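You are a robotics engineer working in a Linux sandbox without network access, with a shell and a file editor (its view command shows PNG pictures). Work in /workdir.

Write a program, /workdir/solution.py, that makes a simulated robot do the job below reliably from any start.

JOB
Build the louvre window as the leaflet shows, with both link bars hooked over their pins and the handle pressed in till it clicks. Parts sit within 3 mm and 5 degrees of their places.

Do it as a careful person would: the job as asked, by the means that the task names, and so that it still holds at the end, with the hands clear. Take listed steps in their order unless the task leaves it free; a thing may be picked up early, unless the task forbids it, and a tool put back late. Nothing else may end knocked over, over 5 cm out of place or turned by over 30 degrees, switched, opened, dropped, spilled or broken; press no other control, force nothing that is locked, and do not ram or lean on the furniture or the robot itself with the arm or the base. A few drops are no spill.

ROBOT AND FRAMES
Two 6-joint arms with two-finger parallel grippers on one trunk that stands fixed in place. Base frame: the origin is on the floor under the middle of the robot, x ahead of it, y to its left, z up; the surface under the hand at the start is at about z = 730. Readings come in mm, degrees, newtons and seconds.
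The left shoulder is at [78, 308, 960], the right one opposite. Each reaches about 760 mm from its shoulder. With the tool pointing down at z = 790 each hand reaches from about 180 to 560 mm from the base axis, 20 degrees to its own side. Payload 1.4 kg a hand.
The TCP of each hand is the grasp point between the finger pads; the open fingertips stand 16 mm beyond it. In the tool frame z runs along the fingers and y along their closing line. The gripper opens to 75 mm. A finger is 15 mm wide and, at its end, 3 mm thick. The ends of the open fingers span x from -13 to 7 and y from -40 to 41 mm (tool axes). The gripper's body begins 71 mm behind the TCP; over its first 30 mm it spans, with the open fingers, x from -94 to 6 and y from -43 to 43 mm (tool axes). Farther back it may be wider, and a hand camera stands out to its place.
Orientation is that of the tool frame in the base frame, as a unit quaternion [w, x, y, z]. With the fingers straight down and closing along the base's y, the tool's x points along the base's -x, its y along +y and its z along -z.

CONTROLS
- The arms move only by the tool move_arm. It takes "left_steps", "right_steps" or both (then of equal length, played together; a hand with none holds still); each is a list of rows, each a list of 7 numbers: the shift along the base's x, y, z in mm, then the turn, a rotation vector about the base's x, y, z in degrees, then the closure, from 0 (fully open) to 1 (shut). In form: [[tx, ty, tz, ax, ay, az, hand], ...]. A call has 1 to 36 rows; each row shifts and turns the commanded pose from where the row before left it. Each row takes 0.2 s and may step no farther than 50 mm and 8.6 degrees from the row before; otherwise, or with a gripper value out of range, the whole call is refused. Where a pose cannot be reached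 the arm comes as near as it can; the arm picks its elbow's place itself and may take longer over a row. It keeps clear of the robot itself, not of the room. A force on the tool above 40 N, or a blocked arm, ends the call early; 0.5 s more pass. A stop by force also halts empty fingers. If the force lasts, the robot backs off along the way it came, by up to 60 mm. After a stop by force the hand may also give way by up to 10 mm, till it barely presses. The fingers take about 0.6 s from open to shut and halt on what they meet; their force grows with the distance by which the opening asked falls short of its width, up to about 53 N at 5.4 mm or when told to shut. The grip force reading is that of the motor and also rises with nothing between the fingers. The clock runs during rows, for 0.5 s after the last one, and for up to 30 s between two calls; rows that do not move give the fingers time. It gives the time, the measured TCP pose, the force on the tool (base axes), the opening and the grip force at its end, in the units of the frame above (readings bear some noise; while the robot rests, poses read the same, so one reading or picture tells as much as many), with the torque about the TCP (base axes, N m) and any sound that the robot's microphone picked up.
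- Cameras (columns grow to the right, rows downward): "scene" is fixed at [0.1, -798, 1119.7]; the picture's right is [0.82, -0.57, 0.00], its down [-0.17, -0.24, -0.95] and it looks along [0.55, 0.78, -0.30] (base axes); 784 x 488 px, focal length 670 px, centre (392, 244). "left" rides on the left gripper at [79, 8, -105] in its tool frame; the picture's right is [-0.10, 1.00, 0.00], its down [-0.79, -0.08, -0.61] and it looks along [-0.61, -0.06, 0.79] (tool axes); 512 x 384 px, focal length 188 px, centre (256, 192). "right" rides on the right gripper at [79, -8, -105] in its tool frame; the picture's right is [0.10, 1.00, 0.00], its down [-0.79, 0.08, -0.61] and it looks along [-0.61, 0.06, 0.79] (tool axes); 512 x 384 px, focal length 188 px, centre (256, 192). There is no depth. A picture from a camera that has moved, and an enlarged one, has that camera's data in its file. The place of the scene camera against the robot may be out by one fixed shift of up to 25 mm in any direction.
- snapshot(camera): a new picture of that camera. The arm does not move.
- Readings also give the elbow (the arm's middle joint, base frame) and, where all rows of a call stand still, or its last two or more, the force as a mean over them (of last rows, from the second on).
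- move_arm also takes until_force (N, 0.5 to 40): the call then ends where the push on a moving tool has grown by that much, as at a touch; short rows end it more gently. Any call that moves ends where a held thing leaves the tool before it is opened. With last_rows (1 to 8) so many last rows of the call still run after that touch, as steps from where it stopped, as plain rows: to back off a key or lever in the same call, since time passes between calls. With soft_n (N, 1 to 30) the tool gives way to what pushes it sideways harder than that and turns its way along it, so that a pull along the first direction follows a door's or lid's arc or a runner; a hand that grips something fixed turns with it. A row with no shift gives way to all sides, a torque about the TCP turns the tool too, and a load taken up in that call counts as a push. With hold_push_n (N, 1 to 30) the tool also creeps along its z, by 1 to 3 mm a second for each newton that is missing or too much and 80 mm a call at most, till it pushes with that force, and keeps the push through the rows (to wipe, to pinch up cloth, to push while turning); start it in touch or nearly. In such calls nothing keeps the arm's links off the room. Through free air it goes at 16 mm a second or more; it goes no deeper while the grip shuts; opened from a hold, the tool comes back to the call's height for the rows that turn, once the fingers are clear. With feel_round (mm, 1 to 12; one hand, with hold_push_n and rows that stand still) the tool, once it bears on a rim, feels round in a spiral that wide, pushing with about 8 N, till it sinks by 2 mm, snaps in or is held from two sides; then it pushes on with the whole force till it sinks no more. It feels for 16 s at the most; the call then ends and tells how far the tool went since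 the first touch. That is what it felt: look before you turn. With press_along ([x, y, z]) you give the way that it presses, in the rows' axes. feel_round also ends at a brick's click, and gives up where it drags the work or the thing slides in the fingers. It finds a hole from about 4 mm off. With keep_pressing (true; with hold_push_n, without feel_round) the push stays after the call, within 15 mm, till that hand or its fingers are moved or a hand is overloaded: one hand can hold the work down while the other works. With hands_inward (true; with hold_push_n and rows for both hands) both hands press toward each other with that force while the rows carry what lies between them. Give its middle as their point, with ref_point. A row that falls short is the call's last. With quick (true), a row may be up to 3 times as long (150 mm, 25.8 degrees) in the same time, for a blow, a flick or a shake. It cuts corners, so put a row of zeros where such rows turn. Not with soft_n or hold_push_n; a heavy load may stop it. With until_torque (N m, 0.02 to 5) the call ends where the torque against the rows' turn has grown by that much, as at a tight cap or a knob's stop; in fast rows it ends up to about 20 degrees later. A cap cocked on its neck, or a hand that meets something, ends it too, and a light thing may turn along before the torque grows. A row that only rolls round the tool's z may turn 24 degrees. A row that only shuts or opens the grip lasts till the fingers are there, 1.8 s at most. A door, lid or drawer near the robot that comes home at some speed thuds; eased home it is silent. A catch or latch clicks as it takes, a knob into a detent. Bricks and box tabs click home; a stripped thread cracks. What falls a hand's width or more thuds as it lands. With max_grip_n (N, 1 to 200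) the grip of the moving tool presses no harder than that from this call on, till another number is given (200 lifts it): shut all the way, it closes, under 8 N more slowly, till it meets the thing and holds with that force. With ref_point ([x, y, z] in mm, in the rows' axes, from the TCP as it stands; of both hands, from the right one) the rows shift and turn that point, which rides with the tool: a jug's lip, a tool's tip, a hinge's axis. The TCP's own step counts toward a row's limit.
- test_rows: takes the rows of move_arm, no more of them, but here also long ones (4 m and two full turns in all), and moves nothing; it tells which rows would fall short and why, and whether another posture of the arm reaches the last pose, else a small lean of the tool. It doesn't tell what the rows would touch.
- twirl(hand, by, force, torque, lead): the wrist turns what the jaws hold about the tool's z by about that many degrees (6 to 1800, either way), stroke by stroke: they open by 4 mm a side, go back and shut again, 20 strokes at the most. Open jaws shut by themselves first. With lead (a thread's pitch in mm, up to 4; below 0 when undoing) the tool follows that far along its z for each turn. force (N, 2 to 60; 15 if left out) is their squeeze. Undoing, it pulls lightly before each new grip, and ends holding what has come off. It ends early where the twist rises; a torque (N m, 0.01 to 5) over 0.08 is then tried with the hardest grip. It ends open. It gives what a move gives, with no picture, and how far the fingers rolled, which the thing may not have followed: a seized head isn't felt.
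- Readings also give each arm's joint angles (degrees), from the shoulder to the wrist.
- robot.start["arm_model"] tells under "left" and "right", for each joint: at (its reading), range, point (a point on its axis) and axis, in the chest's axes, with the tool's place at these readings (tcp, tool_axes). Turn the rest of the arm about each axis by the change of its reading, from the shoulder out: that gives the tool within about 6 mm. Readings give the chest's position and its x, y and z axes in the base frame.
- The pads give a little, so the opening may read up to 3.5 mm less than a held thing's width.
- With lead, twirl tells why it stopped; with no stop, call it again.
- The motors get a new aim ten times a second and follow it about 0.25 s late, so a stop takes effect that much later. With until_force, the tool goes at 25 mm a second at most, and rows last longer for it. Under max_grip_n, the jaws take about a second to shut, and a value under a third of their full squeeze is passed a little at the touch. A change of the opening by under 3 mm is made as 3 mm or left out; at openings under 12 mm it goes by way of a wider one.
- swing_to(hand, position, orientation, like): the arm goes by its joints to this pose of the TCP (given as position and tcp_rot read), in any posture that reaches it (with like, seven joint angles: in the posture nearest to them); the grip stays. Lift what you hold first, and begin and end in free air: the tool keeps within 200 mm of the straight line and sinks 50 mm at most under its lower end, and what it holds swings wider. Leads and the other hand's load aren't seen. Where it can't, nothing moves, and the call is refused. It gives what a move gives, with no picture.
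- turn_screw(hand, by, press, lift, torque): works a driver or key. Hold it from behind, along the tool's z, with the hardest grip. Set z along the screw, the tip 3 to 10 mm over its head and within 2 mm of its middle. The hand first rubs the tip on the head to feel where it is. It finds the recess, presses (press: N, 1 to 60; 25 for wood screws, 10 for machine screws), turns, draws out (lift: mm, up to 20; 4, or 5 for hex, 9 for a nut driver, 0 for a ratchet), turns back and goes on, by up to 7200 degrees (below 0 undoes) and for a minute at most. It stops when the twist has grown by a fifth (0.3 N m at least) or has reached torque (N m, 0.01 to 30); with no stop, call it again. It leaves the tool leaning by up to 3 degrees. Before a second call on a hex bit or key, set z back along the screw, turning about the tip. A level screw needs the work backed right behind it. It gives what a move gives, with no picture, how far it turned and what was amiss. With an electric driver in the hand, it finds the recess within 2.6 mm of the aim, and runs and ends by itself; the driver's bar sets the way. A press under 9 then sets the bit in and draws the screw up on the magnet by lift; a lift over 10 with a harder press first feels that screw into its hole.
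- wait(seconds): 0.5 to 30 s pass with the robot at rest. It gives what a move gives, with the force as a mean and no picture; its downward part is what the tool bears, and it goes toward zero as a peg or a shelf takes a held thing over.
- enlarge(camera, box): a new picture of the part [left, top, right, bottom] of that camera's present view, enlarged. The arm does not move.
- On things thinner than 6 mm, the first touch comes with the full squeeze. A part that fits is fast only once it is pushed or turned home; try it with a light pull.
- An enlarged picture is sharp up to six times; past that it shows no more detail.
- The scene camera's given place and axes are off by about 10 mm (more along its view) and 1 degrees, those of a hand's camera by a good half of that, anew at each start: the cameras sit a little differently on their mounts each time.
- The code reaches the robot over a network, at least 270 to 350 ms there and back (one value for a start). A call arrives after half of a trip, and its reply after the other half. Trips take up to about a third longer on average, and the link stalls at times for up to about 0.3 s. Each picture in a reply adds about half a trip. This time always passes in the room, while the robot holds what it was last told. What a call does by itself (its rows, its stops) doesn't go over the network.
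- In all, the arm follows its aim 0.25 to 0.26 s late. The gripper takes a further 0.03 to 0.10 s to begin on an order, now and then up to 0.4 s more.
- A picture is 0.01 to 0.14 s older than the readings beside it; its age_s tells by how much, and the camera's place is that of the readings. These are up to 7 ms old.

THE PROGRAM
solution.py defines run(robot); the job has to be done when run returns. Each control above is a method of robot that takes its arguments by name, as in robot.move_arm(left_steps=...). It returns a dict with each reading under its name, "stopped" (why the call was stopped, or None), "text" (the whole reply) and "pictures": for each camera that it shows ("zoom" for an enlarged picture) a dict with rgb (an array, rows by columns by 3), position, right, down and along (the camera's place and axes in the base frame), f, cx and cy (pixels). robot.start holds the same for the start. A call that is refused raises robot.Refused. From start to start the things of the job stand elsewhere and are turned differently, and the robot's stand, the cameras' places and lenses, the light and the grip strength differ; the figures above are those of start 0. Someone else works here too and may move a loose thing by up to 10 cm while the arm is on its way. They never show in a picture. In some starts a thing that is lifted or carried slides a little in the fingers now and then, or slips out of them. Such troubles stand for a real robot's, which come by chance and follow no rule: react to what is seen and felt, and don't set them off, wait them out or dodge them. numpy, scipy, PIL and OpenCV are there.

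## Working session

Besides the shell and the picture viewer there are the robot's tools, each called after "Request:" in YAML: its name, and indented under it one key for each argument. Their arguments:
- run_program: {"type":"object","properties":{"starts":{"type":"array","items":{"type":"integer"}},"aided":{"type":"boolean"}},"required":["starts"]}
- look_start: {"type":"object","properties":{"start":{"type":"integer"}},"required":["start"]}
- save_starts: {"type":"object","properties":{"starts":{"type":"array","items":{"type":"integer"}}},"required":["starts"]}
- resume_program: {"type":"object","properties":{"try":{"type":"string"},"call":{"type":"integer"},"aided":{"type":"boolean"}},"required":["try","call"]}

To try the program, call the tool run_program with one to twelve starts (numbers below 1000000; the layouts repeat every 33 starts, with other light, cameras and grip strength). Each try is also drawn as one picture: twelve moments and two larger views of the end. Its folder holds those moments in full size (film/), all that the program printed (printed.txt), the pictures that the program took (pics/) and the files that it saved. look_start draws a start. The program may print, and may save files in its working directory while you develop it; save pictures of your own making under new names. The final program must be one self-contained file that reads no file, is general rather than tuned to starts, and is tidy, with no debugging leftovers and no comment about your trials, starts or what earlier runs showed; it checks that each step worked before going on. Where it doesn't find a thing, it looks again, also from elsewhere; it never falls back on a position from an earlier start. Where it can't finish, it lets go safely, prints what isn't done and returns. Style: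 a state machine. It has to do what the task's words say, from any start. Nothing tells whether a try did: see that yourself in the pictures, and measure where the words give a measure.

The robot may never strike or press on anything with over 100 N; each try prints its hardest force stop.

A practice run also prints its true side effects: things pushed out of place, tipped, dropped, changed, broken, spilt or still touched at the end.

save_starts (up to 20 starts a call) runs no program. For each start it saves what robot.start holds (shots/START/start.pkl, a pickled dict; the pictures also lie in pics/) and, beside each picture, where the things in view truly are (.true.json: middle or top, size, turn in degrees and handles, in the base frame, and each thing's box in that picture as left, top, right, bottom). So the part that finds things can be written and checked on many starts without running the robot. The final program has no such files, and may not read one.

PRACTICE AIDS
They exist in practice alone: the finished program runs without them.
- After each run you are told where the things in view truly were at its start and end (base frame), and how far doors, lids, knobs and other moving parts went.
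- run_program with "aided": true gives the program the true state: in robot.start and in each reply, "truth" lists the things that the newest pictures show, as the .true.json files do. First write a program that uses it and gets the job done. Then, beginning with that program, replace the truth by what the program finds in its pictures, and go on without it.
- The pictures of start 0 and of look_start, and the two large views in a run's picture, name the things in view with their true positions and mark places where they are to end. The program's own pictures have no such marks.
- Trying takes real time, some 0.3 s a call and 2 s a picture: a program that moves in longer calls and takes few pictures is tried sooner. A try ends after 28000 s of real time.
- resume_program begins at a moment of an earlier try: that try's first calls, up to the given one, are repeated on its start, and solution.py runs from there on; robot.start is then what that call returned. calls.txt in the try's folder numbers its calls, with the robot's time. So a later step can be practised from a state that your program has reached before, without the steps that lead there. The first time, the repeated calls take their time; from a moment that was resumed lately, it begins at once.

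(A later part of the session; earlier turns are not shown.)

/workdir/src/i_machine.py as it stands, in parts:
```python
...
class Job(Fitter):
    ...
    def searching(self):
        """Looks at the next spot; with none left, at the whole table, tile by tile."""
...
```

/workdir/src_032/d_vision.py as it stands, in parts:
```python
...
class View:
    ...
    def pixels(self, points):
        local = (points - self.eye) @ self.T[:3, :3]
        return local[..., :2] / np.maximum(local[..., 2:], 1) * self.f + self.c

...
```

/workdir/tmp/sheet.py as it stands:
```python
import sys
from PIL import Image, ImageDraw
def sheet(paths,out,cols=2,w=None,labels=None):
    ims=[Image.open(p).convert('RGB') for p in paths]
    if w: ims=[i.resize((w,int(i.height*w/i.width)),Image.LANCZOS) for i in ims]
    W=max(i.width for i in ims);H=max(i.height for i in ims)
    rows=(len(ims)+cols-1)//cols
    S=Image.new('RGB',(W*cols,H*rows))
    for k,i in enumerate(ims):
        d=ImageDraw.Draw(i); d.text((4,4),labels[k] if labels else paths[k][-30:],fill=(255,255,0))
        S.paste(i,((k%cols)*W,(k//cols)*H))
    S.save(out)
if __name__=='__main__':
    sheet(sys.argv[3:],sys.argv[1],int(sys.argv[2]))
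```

```bash
cd /workdir; python tmp/sheet.py tmp/s1.png 3 runs/034_start1030/fit/004_0.jpg runs/034_start1030/fit/004_1.jpg runs/034_start1030/fit/004_2.jpg runs/034_start1031/fit/003_0.jpg runs/034_start1031/fit/003_1.jpg runs/034_start1031/fit/003_2.jpg;  for s in 1040 1041 1042; do echo "#### $s"; awk '/DROP at/{p=1} p' runs/034_start$s/out.txt | grep -v " move " | cut -c1-210 | head -60; done
```

```text
#### 1040
[ 460] DROP at [426.6 104.4 844.9]
While lining up: the part has slipped out
[ 463] SETBACK the part has slipped out
[ 463] STATE recovering call 48 step 11
[ 463] STATE searching call 48 step 11
[ 491] standing green []
[ 491] FIT 3 strays
[ 527] stray [548.  -34.  787.8] 0.47 0.47 674 [-0.2  0.9  0.5]
[ 527] FIT 4 strays
[ 527] STATE choosing call 54 step 11
[ 527] picks []
[ 527] STATE searching call 54 step 11
[ 559] standing green [(array([412.9, 253.5, 733. ,  -0. ,  -0. ,   0.1]), 0.37)]
[ 561] stray [412.7 253.2 786.4] 0.37 0.82 1250 [0. 0. 1.]
[ 561] FIT 5 strays
[ 561] STATE choosing call 60 step 11
[ 562] picks []
[ 562] STATE searching call 60 step 11
[ 582] standing green [(array([413.5, 197. , 732.4,   0. ,  -0. ,   0.3]), 0.49), (array([413.2, 251.8, 733.6,   0. ,  -0. ,   0.2]), 0.44)]
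[ 584] stray [413.5 197.2 780.7] 0.49 0.63 1000 [-0. -0.  1.]
[ 584] stray [413.5 252.2 785.4] 0.44 0.84 1242 [-0.  0.  1.]
[ 584] FIT 6 strays
[ 584] STATE choosing call 66 step 11
[ 585] picks []
[ 585] STATE searching call 66 step 11
[ 610] standing green [(array([414.9, 255.3, 736.5,   0. ,   0. ,  -0.4]), 0.25)]
[ 611] stray [414.3 253.6 786.7] 0.25 0.87 794 [0. 0. 1.]
[ 611] FIT 7 strays
[ 611] STATE choosing call 72 step 11
[ 612] picks []
[ 612] STATE searching call 72 step 11
While searching: the left hand finds no place to look from
[ 620] SETBACK the left hand finds no place to look from
[ 620] STATE recovering call 72 step 11
[ 620] STATE choosing call 72 step 11
[ 620] picks []
[ 620] STATE searching call 72 step 11
[ 649] standing green []
[ 649] FIT 8 strays
[ 655] FIT 9 strays
[ 655] STATE choosing call 78 step 11
[ 655] picks []
[ 655] STATE searching call 78 step 11
While searching: the right hand finds no place to look from
[ 661] SETBACK the right hand finds no place to look from
[ 661] STATE recovering call 78 step 11
[ 661] STATE choosing call 78 step 11
[ 661] picks []
[ 661] STATE searching call 78 step 11
[ 694] standing green []
[ 694] FIT 10 strays
[ 701] FIT 11 strays
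[ 701] STATE giving_up call 84 step 11
[ 701] STATE parking call 84 step 11
Not done: a slat
#### 1041
[ 459] DROP at [498.8 294.4 885.3]
While lining up: the part has slipped out
[ 464] SETBACK the part has slipped out
[ 464] STATE recovering call 44 step 11
[ 464] STATE searching call 44 step 11
[ 489] standing green [(array([462.1, 194. , 735.9,  -0. ,  -0. ,   0.1]), 0.64), (array([462.6, 247.2, 734.9,   0. ,  -0. ,  -0.5]), 0.39), (array([500. , 280.2, 736.4,  -0. ,   0. ,  -0.7]), 0.3)]
[ 494] stray [462.5 193.6 785.1] 0.64 0.75 980 [0. 0. 1.]
[ 494] stray [462.8 245.3 783.4] 0.39 0.66 1001 [-0.  0.  1.]
[ 494] stray [500.6 279.7 786.2] 0.30 0.27 571 [0. 0. 1.]
[ 494] FIT 3 strays
[ 506] stray [498.1 268.4 795.3] 0.72 0.57 1305 [-0.   0.8  0.6]
[ 506] FIT 4 strays
[ 506] STATE choosing call 50 step 11
[ 507] picks []
[ 507] STATE searching call 50 step 11
[ 559] standing green [(array([462.2, 244.4, 735.8,  -0. ,   0. ,   0.8]), 0.47), (array([498. , 305.7, 735.5,  -0. ,   0. ,  -1.8]), 0.17)]
[ 568] stray [464.1 244.8 787.6] 0.47 0.63 774 [ 0. -0.  1.]
[ 568] stray [496.5 305.6 784.9] 0.17 0.27 317 [-0. -0.  1.]
[ 568] FIT 5 strays
[ 598] stray [497.9 278.9 805.1] 0.58 0.77 948 [-0.   0.6  0.8]
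[ 598] FIT 6 strays
[ 598] STATE choosing call 56 step 11
[ 599] picks [('left', array([498., 279., 805.]), 205, 0)]
[ 599] STATE picking call 56 step 11
[ 625] FIT 7 part [74.] 0.74 267 [-1.2  2.   0.3  0.3 -0.2  0.5] | err [-0.3  6.9  1.4]
[ 634] closed left short -0.4 width 0.0 5 [ 1.5 -1.  -1.  -0.3 -0.1 -0. ]
While picking: the fingers did not close on the part as they should
[ 638] SETBACK the fingers did not close on the part as they should
[ 638] STATE recovering call 64 step 11
[ 638] STATE choosing call 64 step 11
[ 639] picks [('left', array([497., 281., 805.]), 168, 340), ('right', array([497., 281., 805.]), 381, 340)]
[ 639] STATE searching call 64 step 11
[ 661] standing green [(array([462.3, 248.7, 735.5,   0. ,   0. ,   0.2]), 0.72), (array([462.3, 193.1, 735.1,   0. ,   0. ,   0.3]), 0.67)]
[ 664] stray [462.3 248.5 785.1] 0.72 0.78 1503 [0. 0. 1.]
[ 664] stray [462.3 193.1 785.1] 0.67 0.75 999 [-0.  0.  1.]
[ 665] FIT 8 strays
[ 683] stray [499.4 302.2 765.8] 0.74 0.87 1659 [ 0.  1. -0.]
[ 683] FIT 9 strays
[ 683] STATE choosing call 70 step 11
[ 684] picks [('left', array([499., 302., 766.]), 140, 0)]
[ 684] STATE picking call 70 step 11
[ 716] FIT 10 part [94.] 0.94 389 [ 0.  -0.4 -1.   0.1  0.3 -0.1] | err [ 0.4  3.9 -1.1]
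[ 723] closed left short 0.5 width 4.6 5 [ 2.7  1.4  9.6  0.2 -2.5 -1.2]
[ 729] STATE routing call 76 step 11
[ 729] routing left 55.48192556830977
[ 729] STATE lining_up call 76 step 11
[ 745] FIT 11 frame left 0.92 1286 [ 0.   2.  -0.7  0.1  0.1  0.2] 
[ 751] FIT 12 frame right 0.84 1468 [-1.9  2.2  0.3 -0.1 -0.5  0.1] 
[ 755] FIT 13 part [73.] 0.73 646 [-0.1 -2.1 -0.3  1.1  0.3  0.3] | in frame [ -0.1   0.4 165.3] true [  0.   0. 164.] tilt 178 yaw 0.0
[ 755] FIT 14 gauge 0.76 676 [ 0.1 -2.  -0.6  1.1  0.3  0.2] | in frame [ -0.2   0.7 164.9] true [  0.   0. 164.] tilt 178 yaw 0.0
[ 778] FIT 15 frame left 0.92 1295 [-1.5 -1.8  0.3  0.1 -0.1 -0.1] 
[ 785] FIT 16 frame right 0.85 1337 [-1.9 -0.4  0.9 -0.  -0.5  0.1] 
[ 788] FIT 17 part [75.] 0.75 685 [-0.  -0.  -0.3  0.2 -0.1 -0. ] | in frame [  2.3  -1.1 149.8] true [  2.  -1. 149.] tilt 180 yaw 0.0
[ 789] FIT 18 gauge 0.82 743 [ 0.3  0.2 -0.5  0.2  0.1 -0.1] | in frame [  2.   -0.9 149.6] true [  2.  -1. 149.] tilt 180 yaw 0.0
[ 789] change [ 1.2 -1.  -0.   1.2 -1.6 -0.9] now [ 1.8 -1.2 90.9  1.8 -0.8 90.2]
[ 789] STATE inserting call 89 step 11
[ 789] TEST DONE
Not done: a slat
#### 1042
[ 464] DROP at [315.3  64.2 911.5]
While lining up: the part has slipped out
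[ 469] SETBACK the part has slipped out
[ 469] STATE recovering call 44 step 11
[ 469] STATE searching call 44 step 11
[ 499] standing green [(array([413.8, 242.8, 736.1,   0. ,  -0. ,   0.3]), 0.52)]
[ 502] stray [414.2 242.1 785.5] 0.52 0.84 696 [0. 0. 1.]
[ 502] FIT 3 strays
[ 535] stray [289.2  62.1 757.5] 0.76 0.82 1704 [-0.2  1.  -0. ]
[ 535] FIT 4 strays
[ 535] STATE choosing call 50 step 11
[ 536] picks []
[ 536] STATE searching call 50 step 11
[ 572] standing green [(array([413.3, 353.2, 735. ,   0. ,   0. ,   0.2]), 0.85), (array([413.5, 241.9, 734.1,   0. ,  -0. ,   0.2]), 0.49)]
[ 574] stray [413.6 352.5 785.1] 0.85 0.83 1530 [-0.  0.  1.]
[ 574] stray [413.2 241.9 784.6] 0.49 0.75 903 [-0.  0.  1.]
[ 574] FIT 5 strays
[ 574] STATE choosing call 56 step 11
[ 575] picks []
[ 575] STATE searching call 56 step 11
[ 594] standing green [(array([414.6, 241.8, 735.6,  -0. ,   0. ,  -0.4]), 0.86)]
[ 596] stray [414.2 241.2 786.2] 0.86 0.84 1289 [ 0. -0.  1.]
[ 596] FIT 6 strays
[ 613] stray [288.5  61.5 758.4] 0.80 0.82 1485 [0.2 1.  0. ]
[ 613] FIT 7 strays
[ 613] STATE choosing call 62 step 11
[ 613] picks []
[ 613] STATE searching call 62 step 11
[ 649] standing green [(array([415.3, 352. , 736.3,   0. ,  -0. ,   0. ]), 0.67), (array([414.8, 242.3, 737.7,  -0. ,   0. ,  -0.3]), 0.47)]
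[ 652] stray [414.4 350.9 786.1] 0.67 0.70 526 [0. 0. 1.]
[ 652] stray [414.2 241.2 786.2] 0.47 0.83 471 [ 0. -0.  1.]
[ 652] FIT 8 strays
[ 652] STATE choosing call 68 step 11
[ 653] picks []
[ 653] STATE searching call 68 step 11
[ 679] standing green [(array([414. , 239.5, 736.7,  -0. ,   0. ,   0.8]), 0.55)]
[ 679] stray [413.1 240.4 786.3] 0.55 0.83 763 [ 0. -0.  1.]
[ 680] FIT 9 strays
[ 680] STATE choosing call 74 step 11
[ 680] picks []
[ 680] STATE searching call 74 step 11
[ 705] standing green []
[ 705] FIT 10 strays
[ 713] FIT 11 strays
[ 713] STATE choosing call 80 step 11
[ 714] picks []
[ 714] STATE searching call 80 step 11
[ 747] standing green []
[ 747] FIT 12 strays
[ 753] FIT 13 strays
[ 753] STATE choosing call 86 step 11
[ 754] picks []
[ 754] STATE searching call 86 step 11
[ 782] standing green []
[ 782] FIT 14 strays
[ 789] FIT 15 strays
[ 789] STATE choosing call 92 step 11
[ 790] picks []
[ 790] STATE searching call 92 step 11
[ 822] standing green []Traceback (most recent call last):
  File "/workdir/tmp/sheet.py", line 14, in <module>
    sheet(sys.argv[3:],sys.argv[1],int(sys.argv[2]))
    ~~~~~^^^^^^^^^^^^^^^^^^^^^^^^^^^^^^^^^^^^^^^^^^^
  File "/workdir/tmp/sheet.py", line 4, in sheet
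    ims=[Image.open(p).convert('RGB') for p in paths]
         ~~~~~~~~~~^^^
    fp = builtins.open(filename, "rb")
FileNotFoundError: [Errno 2] No such file or directory: 'runs/034_start1031/fit/003_2.jpg'
```

View /workdir/tmp/s1.png

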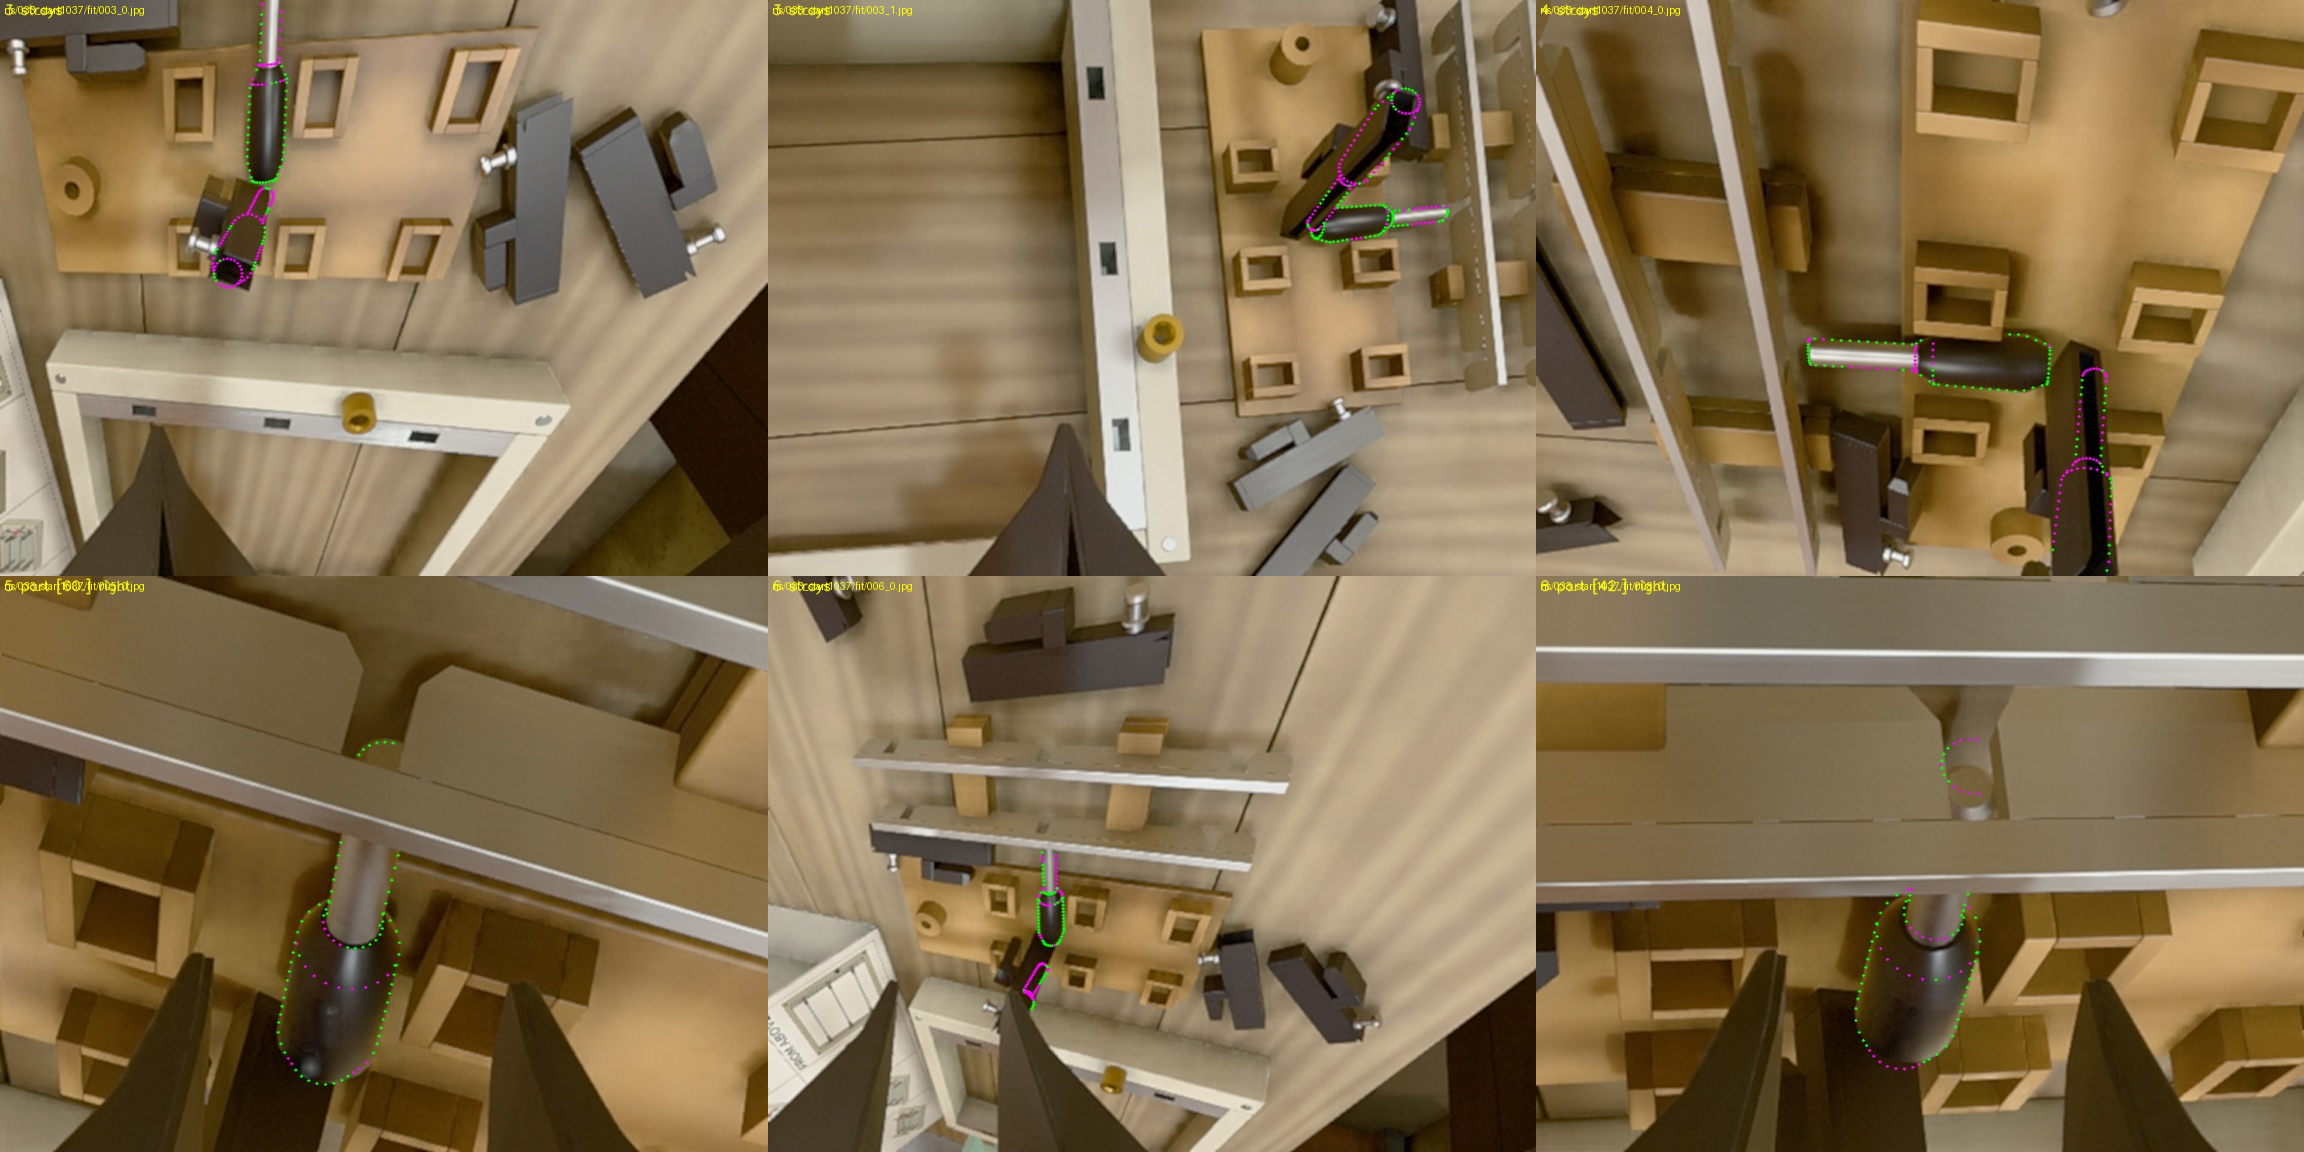

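```bash
cd /workdir; ls runs/034_start1030/st runs/034_start1031/st | head -70; ls runs/034_start1030/pics | tail -70 | head -30; cat dev/replay.py; python tmp/sheet.py tmp/s1.png 3 runs/034_start1030/fit/004_?.jpg runs/034_start1031/fit/003_?.jpg
```

```text
runs/034_start1030/st:
000_calibrating.pkl
014_surveying.pkl
036_choosing.pkl
036_picking.pkl
042_lining_up.pkl
042_routing.pkl
044_recovering.pkl
044_searching.pkl
050_choosing.pkl
050_searching.pkl
056_choosing.pkl
056_searching.pkl
062_choosing.pkl
062_searching.pkl
068_choosing.pkl
068_picking.pkl
074_lining_up.pkl
074_routing.pkl
119_examining.pkl
119_recovering.pkl
121_passing.pkl
121_routing.pkl
129_lining_up.pkl
129_routing.pkl
140_inserting.pkl

runs/034_start1031/st:
000_calibrating.pkl
017_surveying.pkl
039_choosing.pkl
039_picking.pkl
046_lining_up.pkl
046_routing.pkl
048_recovering.pkl
048_searching.pkl
054_choosing.pkl
054_searching.pkl
060_choosing.pkl
060_searching.pkl
066_choosing.pkl
066_searching.pkl
072_choosing.pkl
072_searching.pkl
078_choosing.pkl
078_picking.pkl
085_choosing.pkl
085_recovering.pkl
085_searching.pkl
091_choosing.pkl
091_searching.pkl
097_choosing.pkl
097_picking.pkl
099_choosing.pkl
099_recovering.pkl
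099_searching.pkl
105_giving_up.pkl
105_parking.pkl
101_zoom.json
101_zoom.png
107_right.json
107_right.png
108_zoom.json
108_zoom.png
109_left.json
109_left.png
110_zoom.json
110_zoom.png
111_right.json
111_right.png
112_zoom.json
112_zoom.png
113_left.json
113_left.png
114_zoom.json
114_zoom.png
120_right.json
120_right.png
121_zoom.json
121_zoom.png
122_left.json
122_left.png
123_zoom.json
123_zoom.png
124_right.json
124_right.png
125_zoom.json
125_zoom.png
"""replays the recorded replies of a run: job=replay.job(SS,run); job.calibrating(); job.surveying()"""
import re,json,glob,ast,numpy as np,cv2,os,pickle
def pic(path):
    d=json.load(open(path[:-4]+'.json')); d['rgb']=cv2.imread(path)[...,::-1].copy(); return d
def blocks(run):
    out=[]; P=[p for p in sorted(glob.glob(f'/workdir/runs/{run}/pics/*.png'),key=lambda p:int(os.path.basename(p).split('_')[0])) if '/000_' not in p]
    for b in open(f'/workdir/runs/{run}/replies.txt').read().split('== ')[1:]:
        h,*ls=b.splitlines(); n,m=int(h.split()[0]),h.split()[1]; r={'text':'\n'.join(ls),'stopped':None,'n':n,'method':m}
        for l in ls:
            k,_,v=l.partition(': ')
            try: r[k]=ast.literal_eval(v)
            except Exception: pass
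        if m!='move_arm':
            p=P.pop(0); r['pic']=p
        out.append(r)
    return out
class Mock:
    Refused=KeyError
    def __init__(s,run):
        s.B=blocks(run); s.k=0
    def next(s,**a):
        r=dict(s.B[s.k]); s.k+=1
        if 'pic' in r: r['pictures']={os.path.basename(r['pic']).split('_')[1][:-4]:pic(r['pic'])}
        return r
    move_arm=snapshot=enlarge=next
def job(SS,run,st='000_calibrating'):
    rb=Mock(run); SS.dbg.G=vars(SS); J,_,rb.k=SS.dbg.load(f'/workdir/runs/{run}/st/{st}.pkl',vars(SS),rb); rb.k or J.forget(); SS.dbg.VIEWS.clear()
    def travel(*a):
        while rb.B[rb.k]['method']=='move_arm': J.call('move_arm')
    J.visit=travel; J.travel=travel
    def look(arm,points=None,margin=12):
        r=J.call('snapshot'); v=SS.View(list(r['pictures'].values())[0],arm,np.vstack([J.balls(e,load=False) for e in J.arms])); SS.dbg.seen(v); return v
    J.look=look
    return J
```

View /workdir/tmp/s1.png

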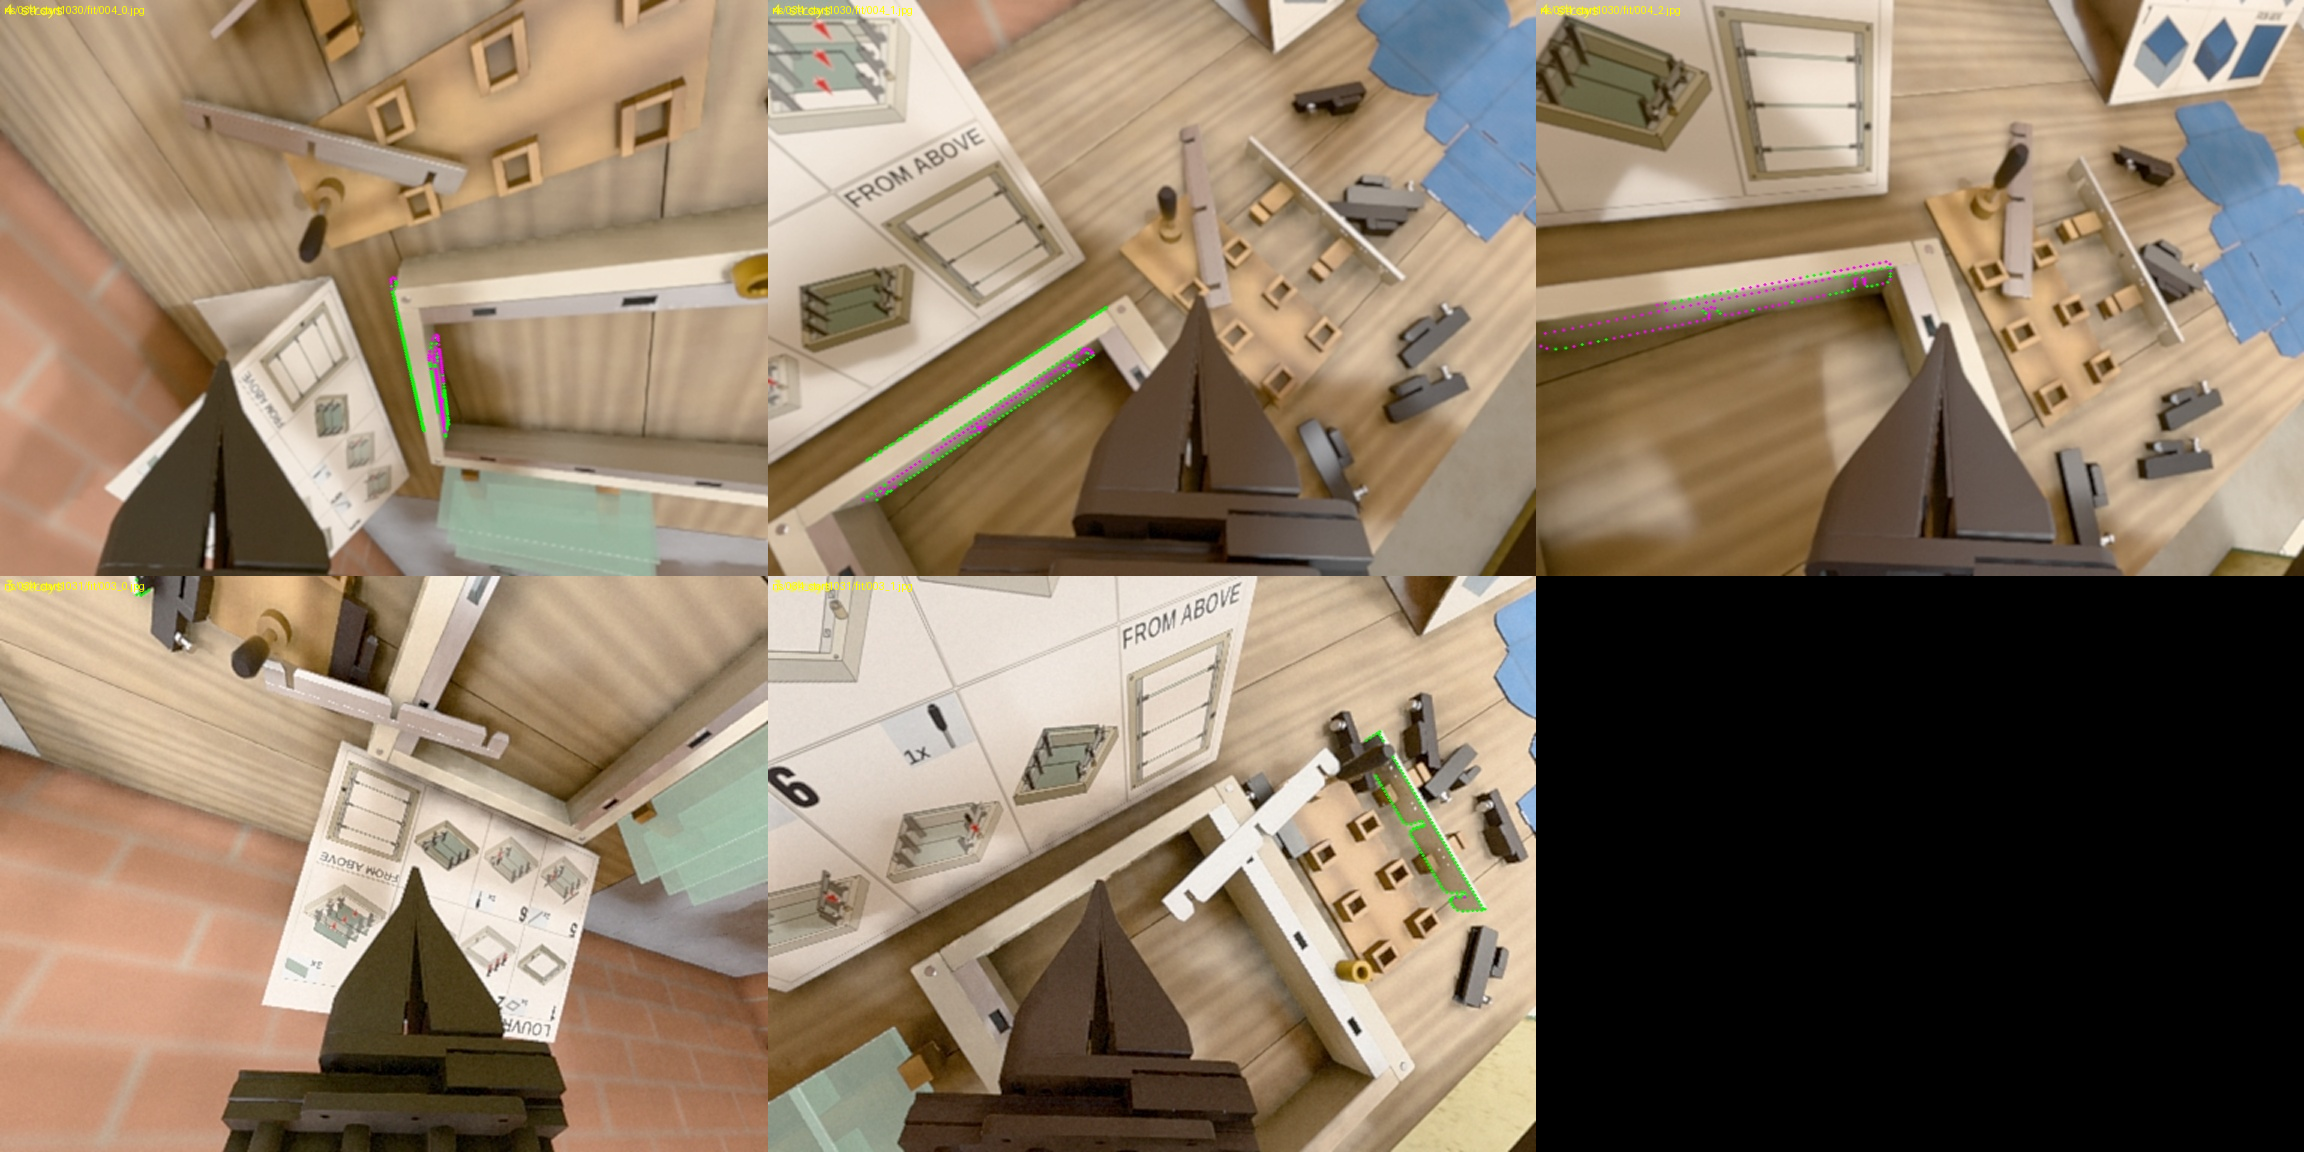

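```bash
cd /workdir; sed -n 1,200p src/a_geometry.py | sed -n '/^class Shape/,$p'; cat > tmp/dropviews.py <<'EOF'
"""collects the inspection views of the drop tests"""
import sys,pickle,glob,os,re
sys.path.insert(0,'dev'); from S import *; import S as SS, replay; dbg.G=vars(SS)
SS._Job=SS.Job
cases={}
for run in sorted(glob.glob('runs/03[34]_start*')):
    run=os.path.basename(run)
    for st in sorted(glob.glob(f'runs/{run}/st/*_searching.pkl')):
        st=os.path.basename(st)[:-4]
        try:
            J=replay.job(SS,run,st); got=[]
            J.find_strays=lambda *a: got.append(a)
            J.missing=lambda s:1
            J.searching()
        except Exception as e:
            print(run,st,'fail',repr(e)); continue
        views,shape,low,high,limit=got[0]
        print(run,st,shape.colour,low.round(),high.round())
EOF
python build.py; timeout 500 python tmp/dropviews.py
```

```text
class Shape:
    """A body made of convex solids, with points along its edges and along lines drawn on its faces.

    Boxes and balls stand for it where clearances are reckoned; its spots show its colour from any side; load is
    what it weighs (N).
    """

    def __init__(self, solids, spacing, lines=(), boxes=None, balls=None, colour=None, spots=None, load=0.0):
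        self.solids, self.balls = [np.asarray(corners, float) for corners in solids], balls
        self.colour, self.spots, self.load = colour, spots, load
        self.boxes = np.array([[np.min(c, 0), np.max(c, 0)] for c in boxes or self.solids])
        self.corners = block(*np.c_[self.boxes[:, 0].min(0), self.boxes[:, 1].max(0)])
        self.centre = self.corners.mean(0)
        self.radius = norm(np.vstack(self.solids) - self.centre).max()
        self.planes, rows = [], []
        for k, corners in enumerate(self.solids):
            hull = ConvexHull(corners)
            faces = hull.equations
            self.planes.append(faces[np.unique(faces.round(5), axis=0, return_index=True)[1]])
            for i, (triangle, neighbours) in enumerate(zip(hull.simplices, hull.neighbors)):
                for corner, j in enumerate(neighbours):
                    cosine = faces[i, :3] @ faces[j, :3]
                    if j > i and cosine < 0.99999:
                        a, b = corners[np.delete(triangle, corner)]
                        rows += self.along(a, b, spacing, faces[i, :3], faces[j, :3], cosine > 0.9, k)
        for line, normal in lines:
            for a, b in zip(line[:-1], line[1:]):
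                rows += self.along(np.array(a, float), np.array(b, float), spacing / 2, normal, normal, False, -1)
        rows = np.array(rows)
        points, one, two = rows[:, :3], rows[:, 6:9], rows[:, 9:12]
        buried = self.holds(points + 0.05 * unit(one + two))
        for a, b in ((one, two), (two, one)):
            beside = points + 0.2 * unit(b - a * np.sum(a * b, 1, keepdims=True))
            buried |= self.holds(beside - 0.004 * a) & ~self.holds(beside + 0.004 * a) & (rows[:, 13] >= 0)
        rows = rows[~buried]
        self.points, self.tangents, self.normals = rows[:, :3], rows[:, 3:6], rows[:, 6:12].reshape(-1, 2, 3)
        self.round, self.solid, self.length = rows[:, 12] > 0, rows[:, 13].astype(int), rows[:, 14]
        self.weight = np.ones(len(rows))

    @staticmethod
    def along(a, b, spacing, one, two, is_round, solid):
        length = norm(b - a)
        n = max(1, round(length / spacing))
        return [[*(a + (b - a) * (i + 0.5) / n), *unit(b - a), *one, *two, is_round, solid, length / n]
                for i in range(n)]

    def holds(self, points):
        return np.any([(points @ E[:, :3].T + E[:, 3] < 0).all(1) for E in self.planes], 0)

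    def hides(self, eye, points):
        """Which of the points the body hides from the eye."""
        hidden, rays = np.zeros(len(points), bool), points - eye
        end = 1 - 0.3 / norm(rays)
        for E in self.planes:
            slope = rays @ E[:, :3].T
            t = -(E[:, :3] @ eye + E[:, 3] + 0.02) / np.where(np.abs(slope) < 1e-9, 1e-9, slope)
            hidden |= np.where(slope < 0, t, 0).max(1, initial=0) < np.minimum(np.where(slope < 0, 9, t).min(1), end)
        return hidden

    def seen(self, eye):
        """The edge points that the eye sees, and which of them lie on a rim."""
        facing = np.einsum("nj,nkj->nk", eye - self.points, self.normals) > 0
        rim = facing[:, 0] != facing[:, 1]
033_start1030 045_searching gleaming [ 419. -483.] [836. -66.]
033_start1030 051_searching gleaming [ 160. -600.] [ 500. -260.]
033_start1030 063_searching gleaming [ 130. -686.] [ 547. -268.]
033_start1030 069_searching gleaming [ 160. -320.] [500.  20.]
033_start1030 075_searching gleaming [ 450. -600.] [ 790. -260.]
033_start1030 087_searching gleaming [ 305. -664.] [ 723. -247.]
033_start1030 099_searching gleaming [ 205. -687.] [ 622. -270.]
033_start1030 111_searching gleaming [ 204. -688.] [ 621. -271.]
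033_start1030 123_searching gleaming [ 204. -688.] [ 621. -271.]
033_start1031 049_searching gleaming [ 331. -353.] [748.  64.]
033_start1031 055_searching gleaming [ 160. -600.] [ 500. -260.]
033_start1032 044_searching gleaming [ 160. -600.] [ 500. -260.]
033_start1032 056_searching gleaming [ 206. -546.] [ 623. -129.]
033_start1032 068_searching gleaming [ 161. -722.] [ 578. -304.]
033_start1032 080_searching gleaming [ 160. -700.] [ 578. -282.]
033_start1032 092_searching gleaming [ 186. -725.] [ 603. -307.]
033_start1032 104_searching gleaming [ 186. -725.] [ 603. -307.]
033_start1032 116_searching gleaming [ 160. -700.] [ 577. -283.]
033_start1032 128_searching gleaming [ 159. -700.] [ 576. -283.]
033_start1035 044_searching dark [ 388. -224.] [667.  56.]
033_start1035 050_searching dark [ 307. -236.] [467. -76.]
033_start1037 045_searching dark [ 294. -257.] [574.  23.]
033_start1037 051_searching dark [ 381. -329.] [ 541. -169.]
033_start1037 060_searching dark [ 319. -389.] [ 599. -109.]
033_start1037 066_searching dark [ 379. -329.] [ 539. -169.]
033_start1037 075_searching dark [ 321. -390.] [ 601. -110.]
033_start1037 081_searching dark [ 160. -600.] [ 500. -260.]
033_start1037 087_searching dark [ 160. -320.] [500.  20.]
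033_start1040 047_searching green [ 212. -117.] [646. 316.]
033_start1040 053_searching green [160. 240.] [500. 580.]
033_start1040 059_searching green [160. -40.] [500. 300.]
033_start1040 065_searching green [450. 240.] [790. 580.]
033_start1041 046_searching green [269. -26.] [703. 408.]
033_start1042 044_searching green [ 100. -134.] [534. 299.]
034_start1030 044_searching gleaming [ 339. -420.] [756.  -2.]
034_start1030 050_searching gleaming [ 160. -600.] [ 500. -260.]
034_start1030 056_searching gleaming [ 160. -320.] [500.  20.]
034_start1030 062_searching gleaming [ 450. -600.] [ 790. -260.]
034_start1031 048_searching gleaming [ 331. -395.] [748.  22.]
034_start1031 054_searching gleaming [ 160. -600.] [ 500. -260.]
034_start1031 060_searching gleaming [ 160. -320.] [500.  20.]
034_start1031 066_searching gleaming [ 450. -600.] [ 790. -260.]
034_start1031 072_searching gleaming [ 450. -320.] [790.  20.]
034_start1031 085_searching gleaming [ 375. -188.] [792. 229.]
034_start1031 091_searching gleaming [ 436. -115.] [733. 182.]
034_start1031 099_searching gleaming [ 374. -236.] [791. 182.]
034_start1032 044_searching gleaming [ 225. -505.] [643. -88.]
034_start1035 044_searching gleaming [ 258. -471.] [675. -54.]
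034_start1037 045_searching dark [ 293. -257.] [573.  23.]
034_start1037 053_searching dark [ 284. -330.] [564. -50.]
034_start1040 048_searching green [ 214. -115.] [648. 318.]
034_start1040 054_searching green [160. 240.] [500. 580.]
034_start1040 060_searching green [160. -40.] [500. 300.]
034_start1040 066_searching green [450. 240.] [790. 580.]
034_start1040 072_searching green [ 160. -320.] [500.  20.]
034_start1040 078_searching green [ 160. -600.] [ 500. -260.]
034_start1041 044_searching green [283.  77.] [717. 511.]
034_start1041 050_searching green [160. 240.] [500. 580.]
034_start1041 064_searching green [280.  64.] [713. 498.]
034_start1042 044_searching green [  98. -153.] [532. 281.]
034_start1042 050_searching green [160. 240.] [500. 580.]
034_start1042 056_searching green [160. -40.] [500. 300.]
034_start1042 062_searching green [450. 240.] [790. 580.]
034_start1042 068_searching green [450. -40.] [790. 300.]
034_start1042 074_searching green [ 160. -320.] [500.  20.]
034_start1042 080_searching green [ 450. -320.] [790.  20.]
034_start1042 086_searching green [ 160. -600.] [ 500. -260.]
034_start1042 092_searching green [ 450. -600.] [ 790. -260.]
034_start1042 098_searching green [160. 240.] [500. 580.]
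```

```bash
cd /workdir; cat > tmp/dcase.py <<'EOF'
import sys,pickle,glob,os,re,time
sys.path.insert(0,'dev'); from S import *; import S as SS, replay; dbg.G=vars(SS)
SS._Job=SS.Job
BARCASES=[('033_start1030','045_searching',(622,-305,735)),('033_start1030','075_searching',(622,-305,735)),('033_start1031','049_searching',(497,-129,777)),
 ('034_start1030','044_searching',(548,-247,743)),('034_start1030','062_searching',(548,-247,743)),('034_start1031','048_searching',(502,-197,777)),('034_start1031','072_searching',(502,-197,777)),('034_start1031','060_searching',(502,-197,777)),('034_start1031','099_searching',(502,-197,777))]
SLATCASES=[('033_start1040','047_searching',(440,130,766)),('033_start1041','046_searching',(421,23,761)),('033_start1042','044_searching',(285,64,758)),('034_start1040','048_searching',(446,129,766)),('034_start1040','060_searching',(446,129,766)),('034_start1041','044_searching',(498,272,803)),('034_start1041','064_searching',(499,298,767)),('034_start1042','044_searching',(286,61,757)),('034_start1042','056_searching',(286,61,757))]
def case(run,st):
    J=replay.job(SS,run,st); got=[]
    J.find_strays=lambda *a: got.append(a)
    J.missing=lambda s:1
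    J.searching(); del J.find_strays
    return (J,*got[0])
EOF
cat > tmp/d1.py <<'EOF'
sys_=__import__('sys'); sys_.path.insert(0,'tmp')
from dcase import *
from scipy.special import expit
rows=[]
for run,st,c in [BARCASES[k] for k in (0,2,3,5,6)]:
    J,views,shape,low,high,limit=case(run,st); row=[]
    for v in views:
        red, green, blue = np.moveaxis(cv2.GaussianBlur(v.image, (0, 0), 0.8) + 1, -1, 0)
        wood = (red - blue > 0.2 * green) & (green > 50)
        sat=(red-blue)/green; s=sat/np.median(sat[wood]); light=green/np.median(green[wood])
        m=expit((0.65-s)/0.08)*expit((light-0.6)/0.08)*expit((s+0.3)/0.1)
        p=v.pixels(np.array(c,float)).astype(int)
        a=v.rgb.copy(); cv2.circle(a,tuple(p),6,(255,0,0),1)
        row+= [cv2.resize(a,(384,288)),cv2.resize(np.dstack([m*255]*3).astype(np.uint8),(384,288))]
    rows.append(np.hstack(row))
cv2.imwrite('tmp/s1.png',np.vstack(rows)[...,::-1])
EOF
python tmp/d1.py
```

```text
(no output)
```

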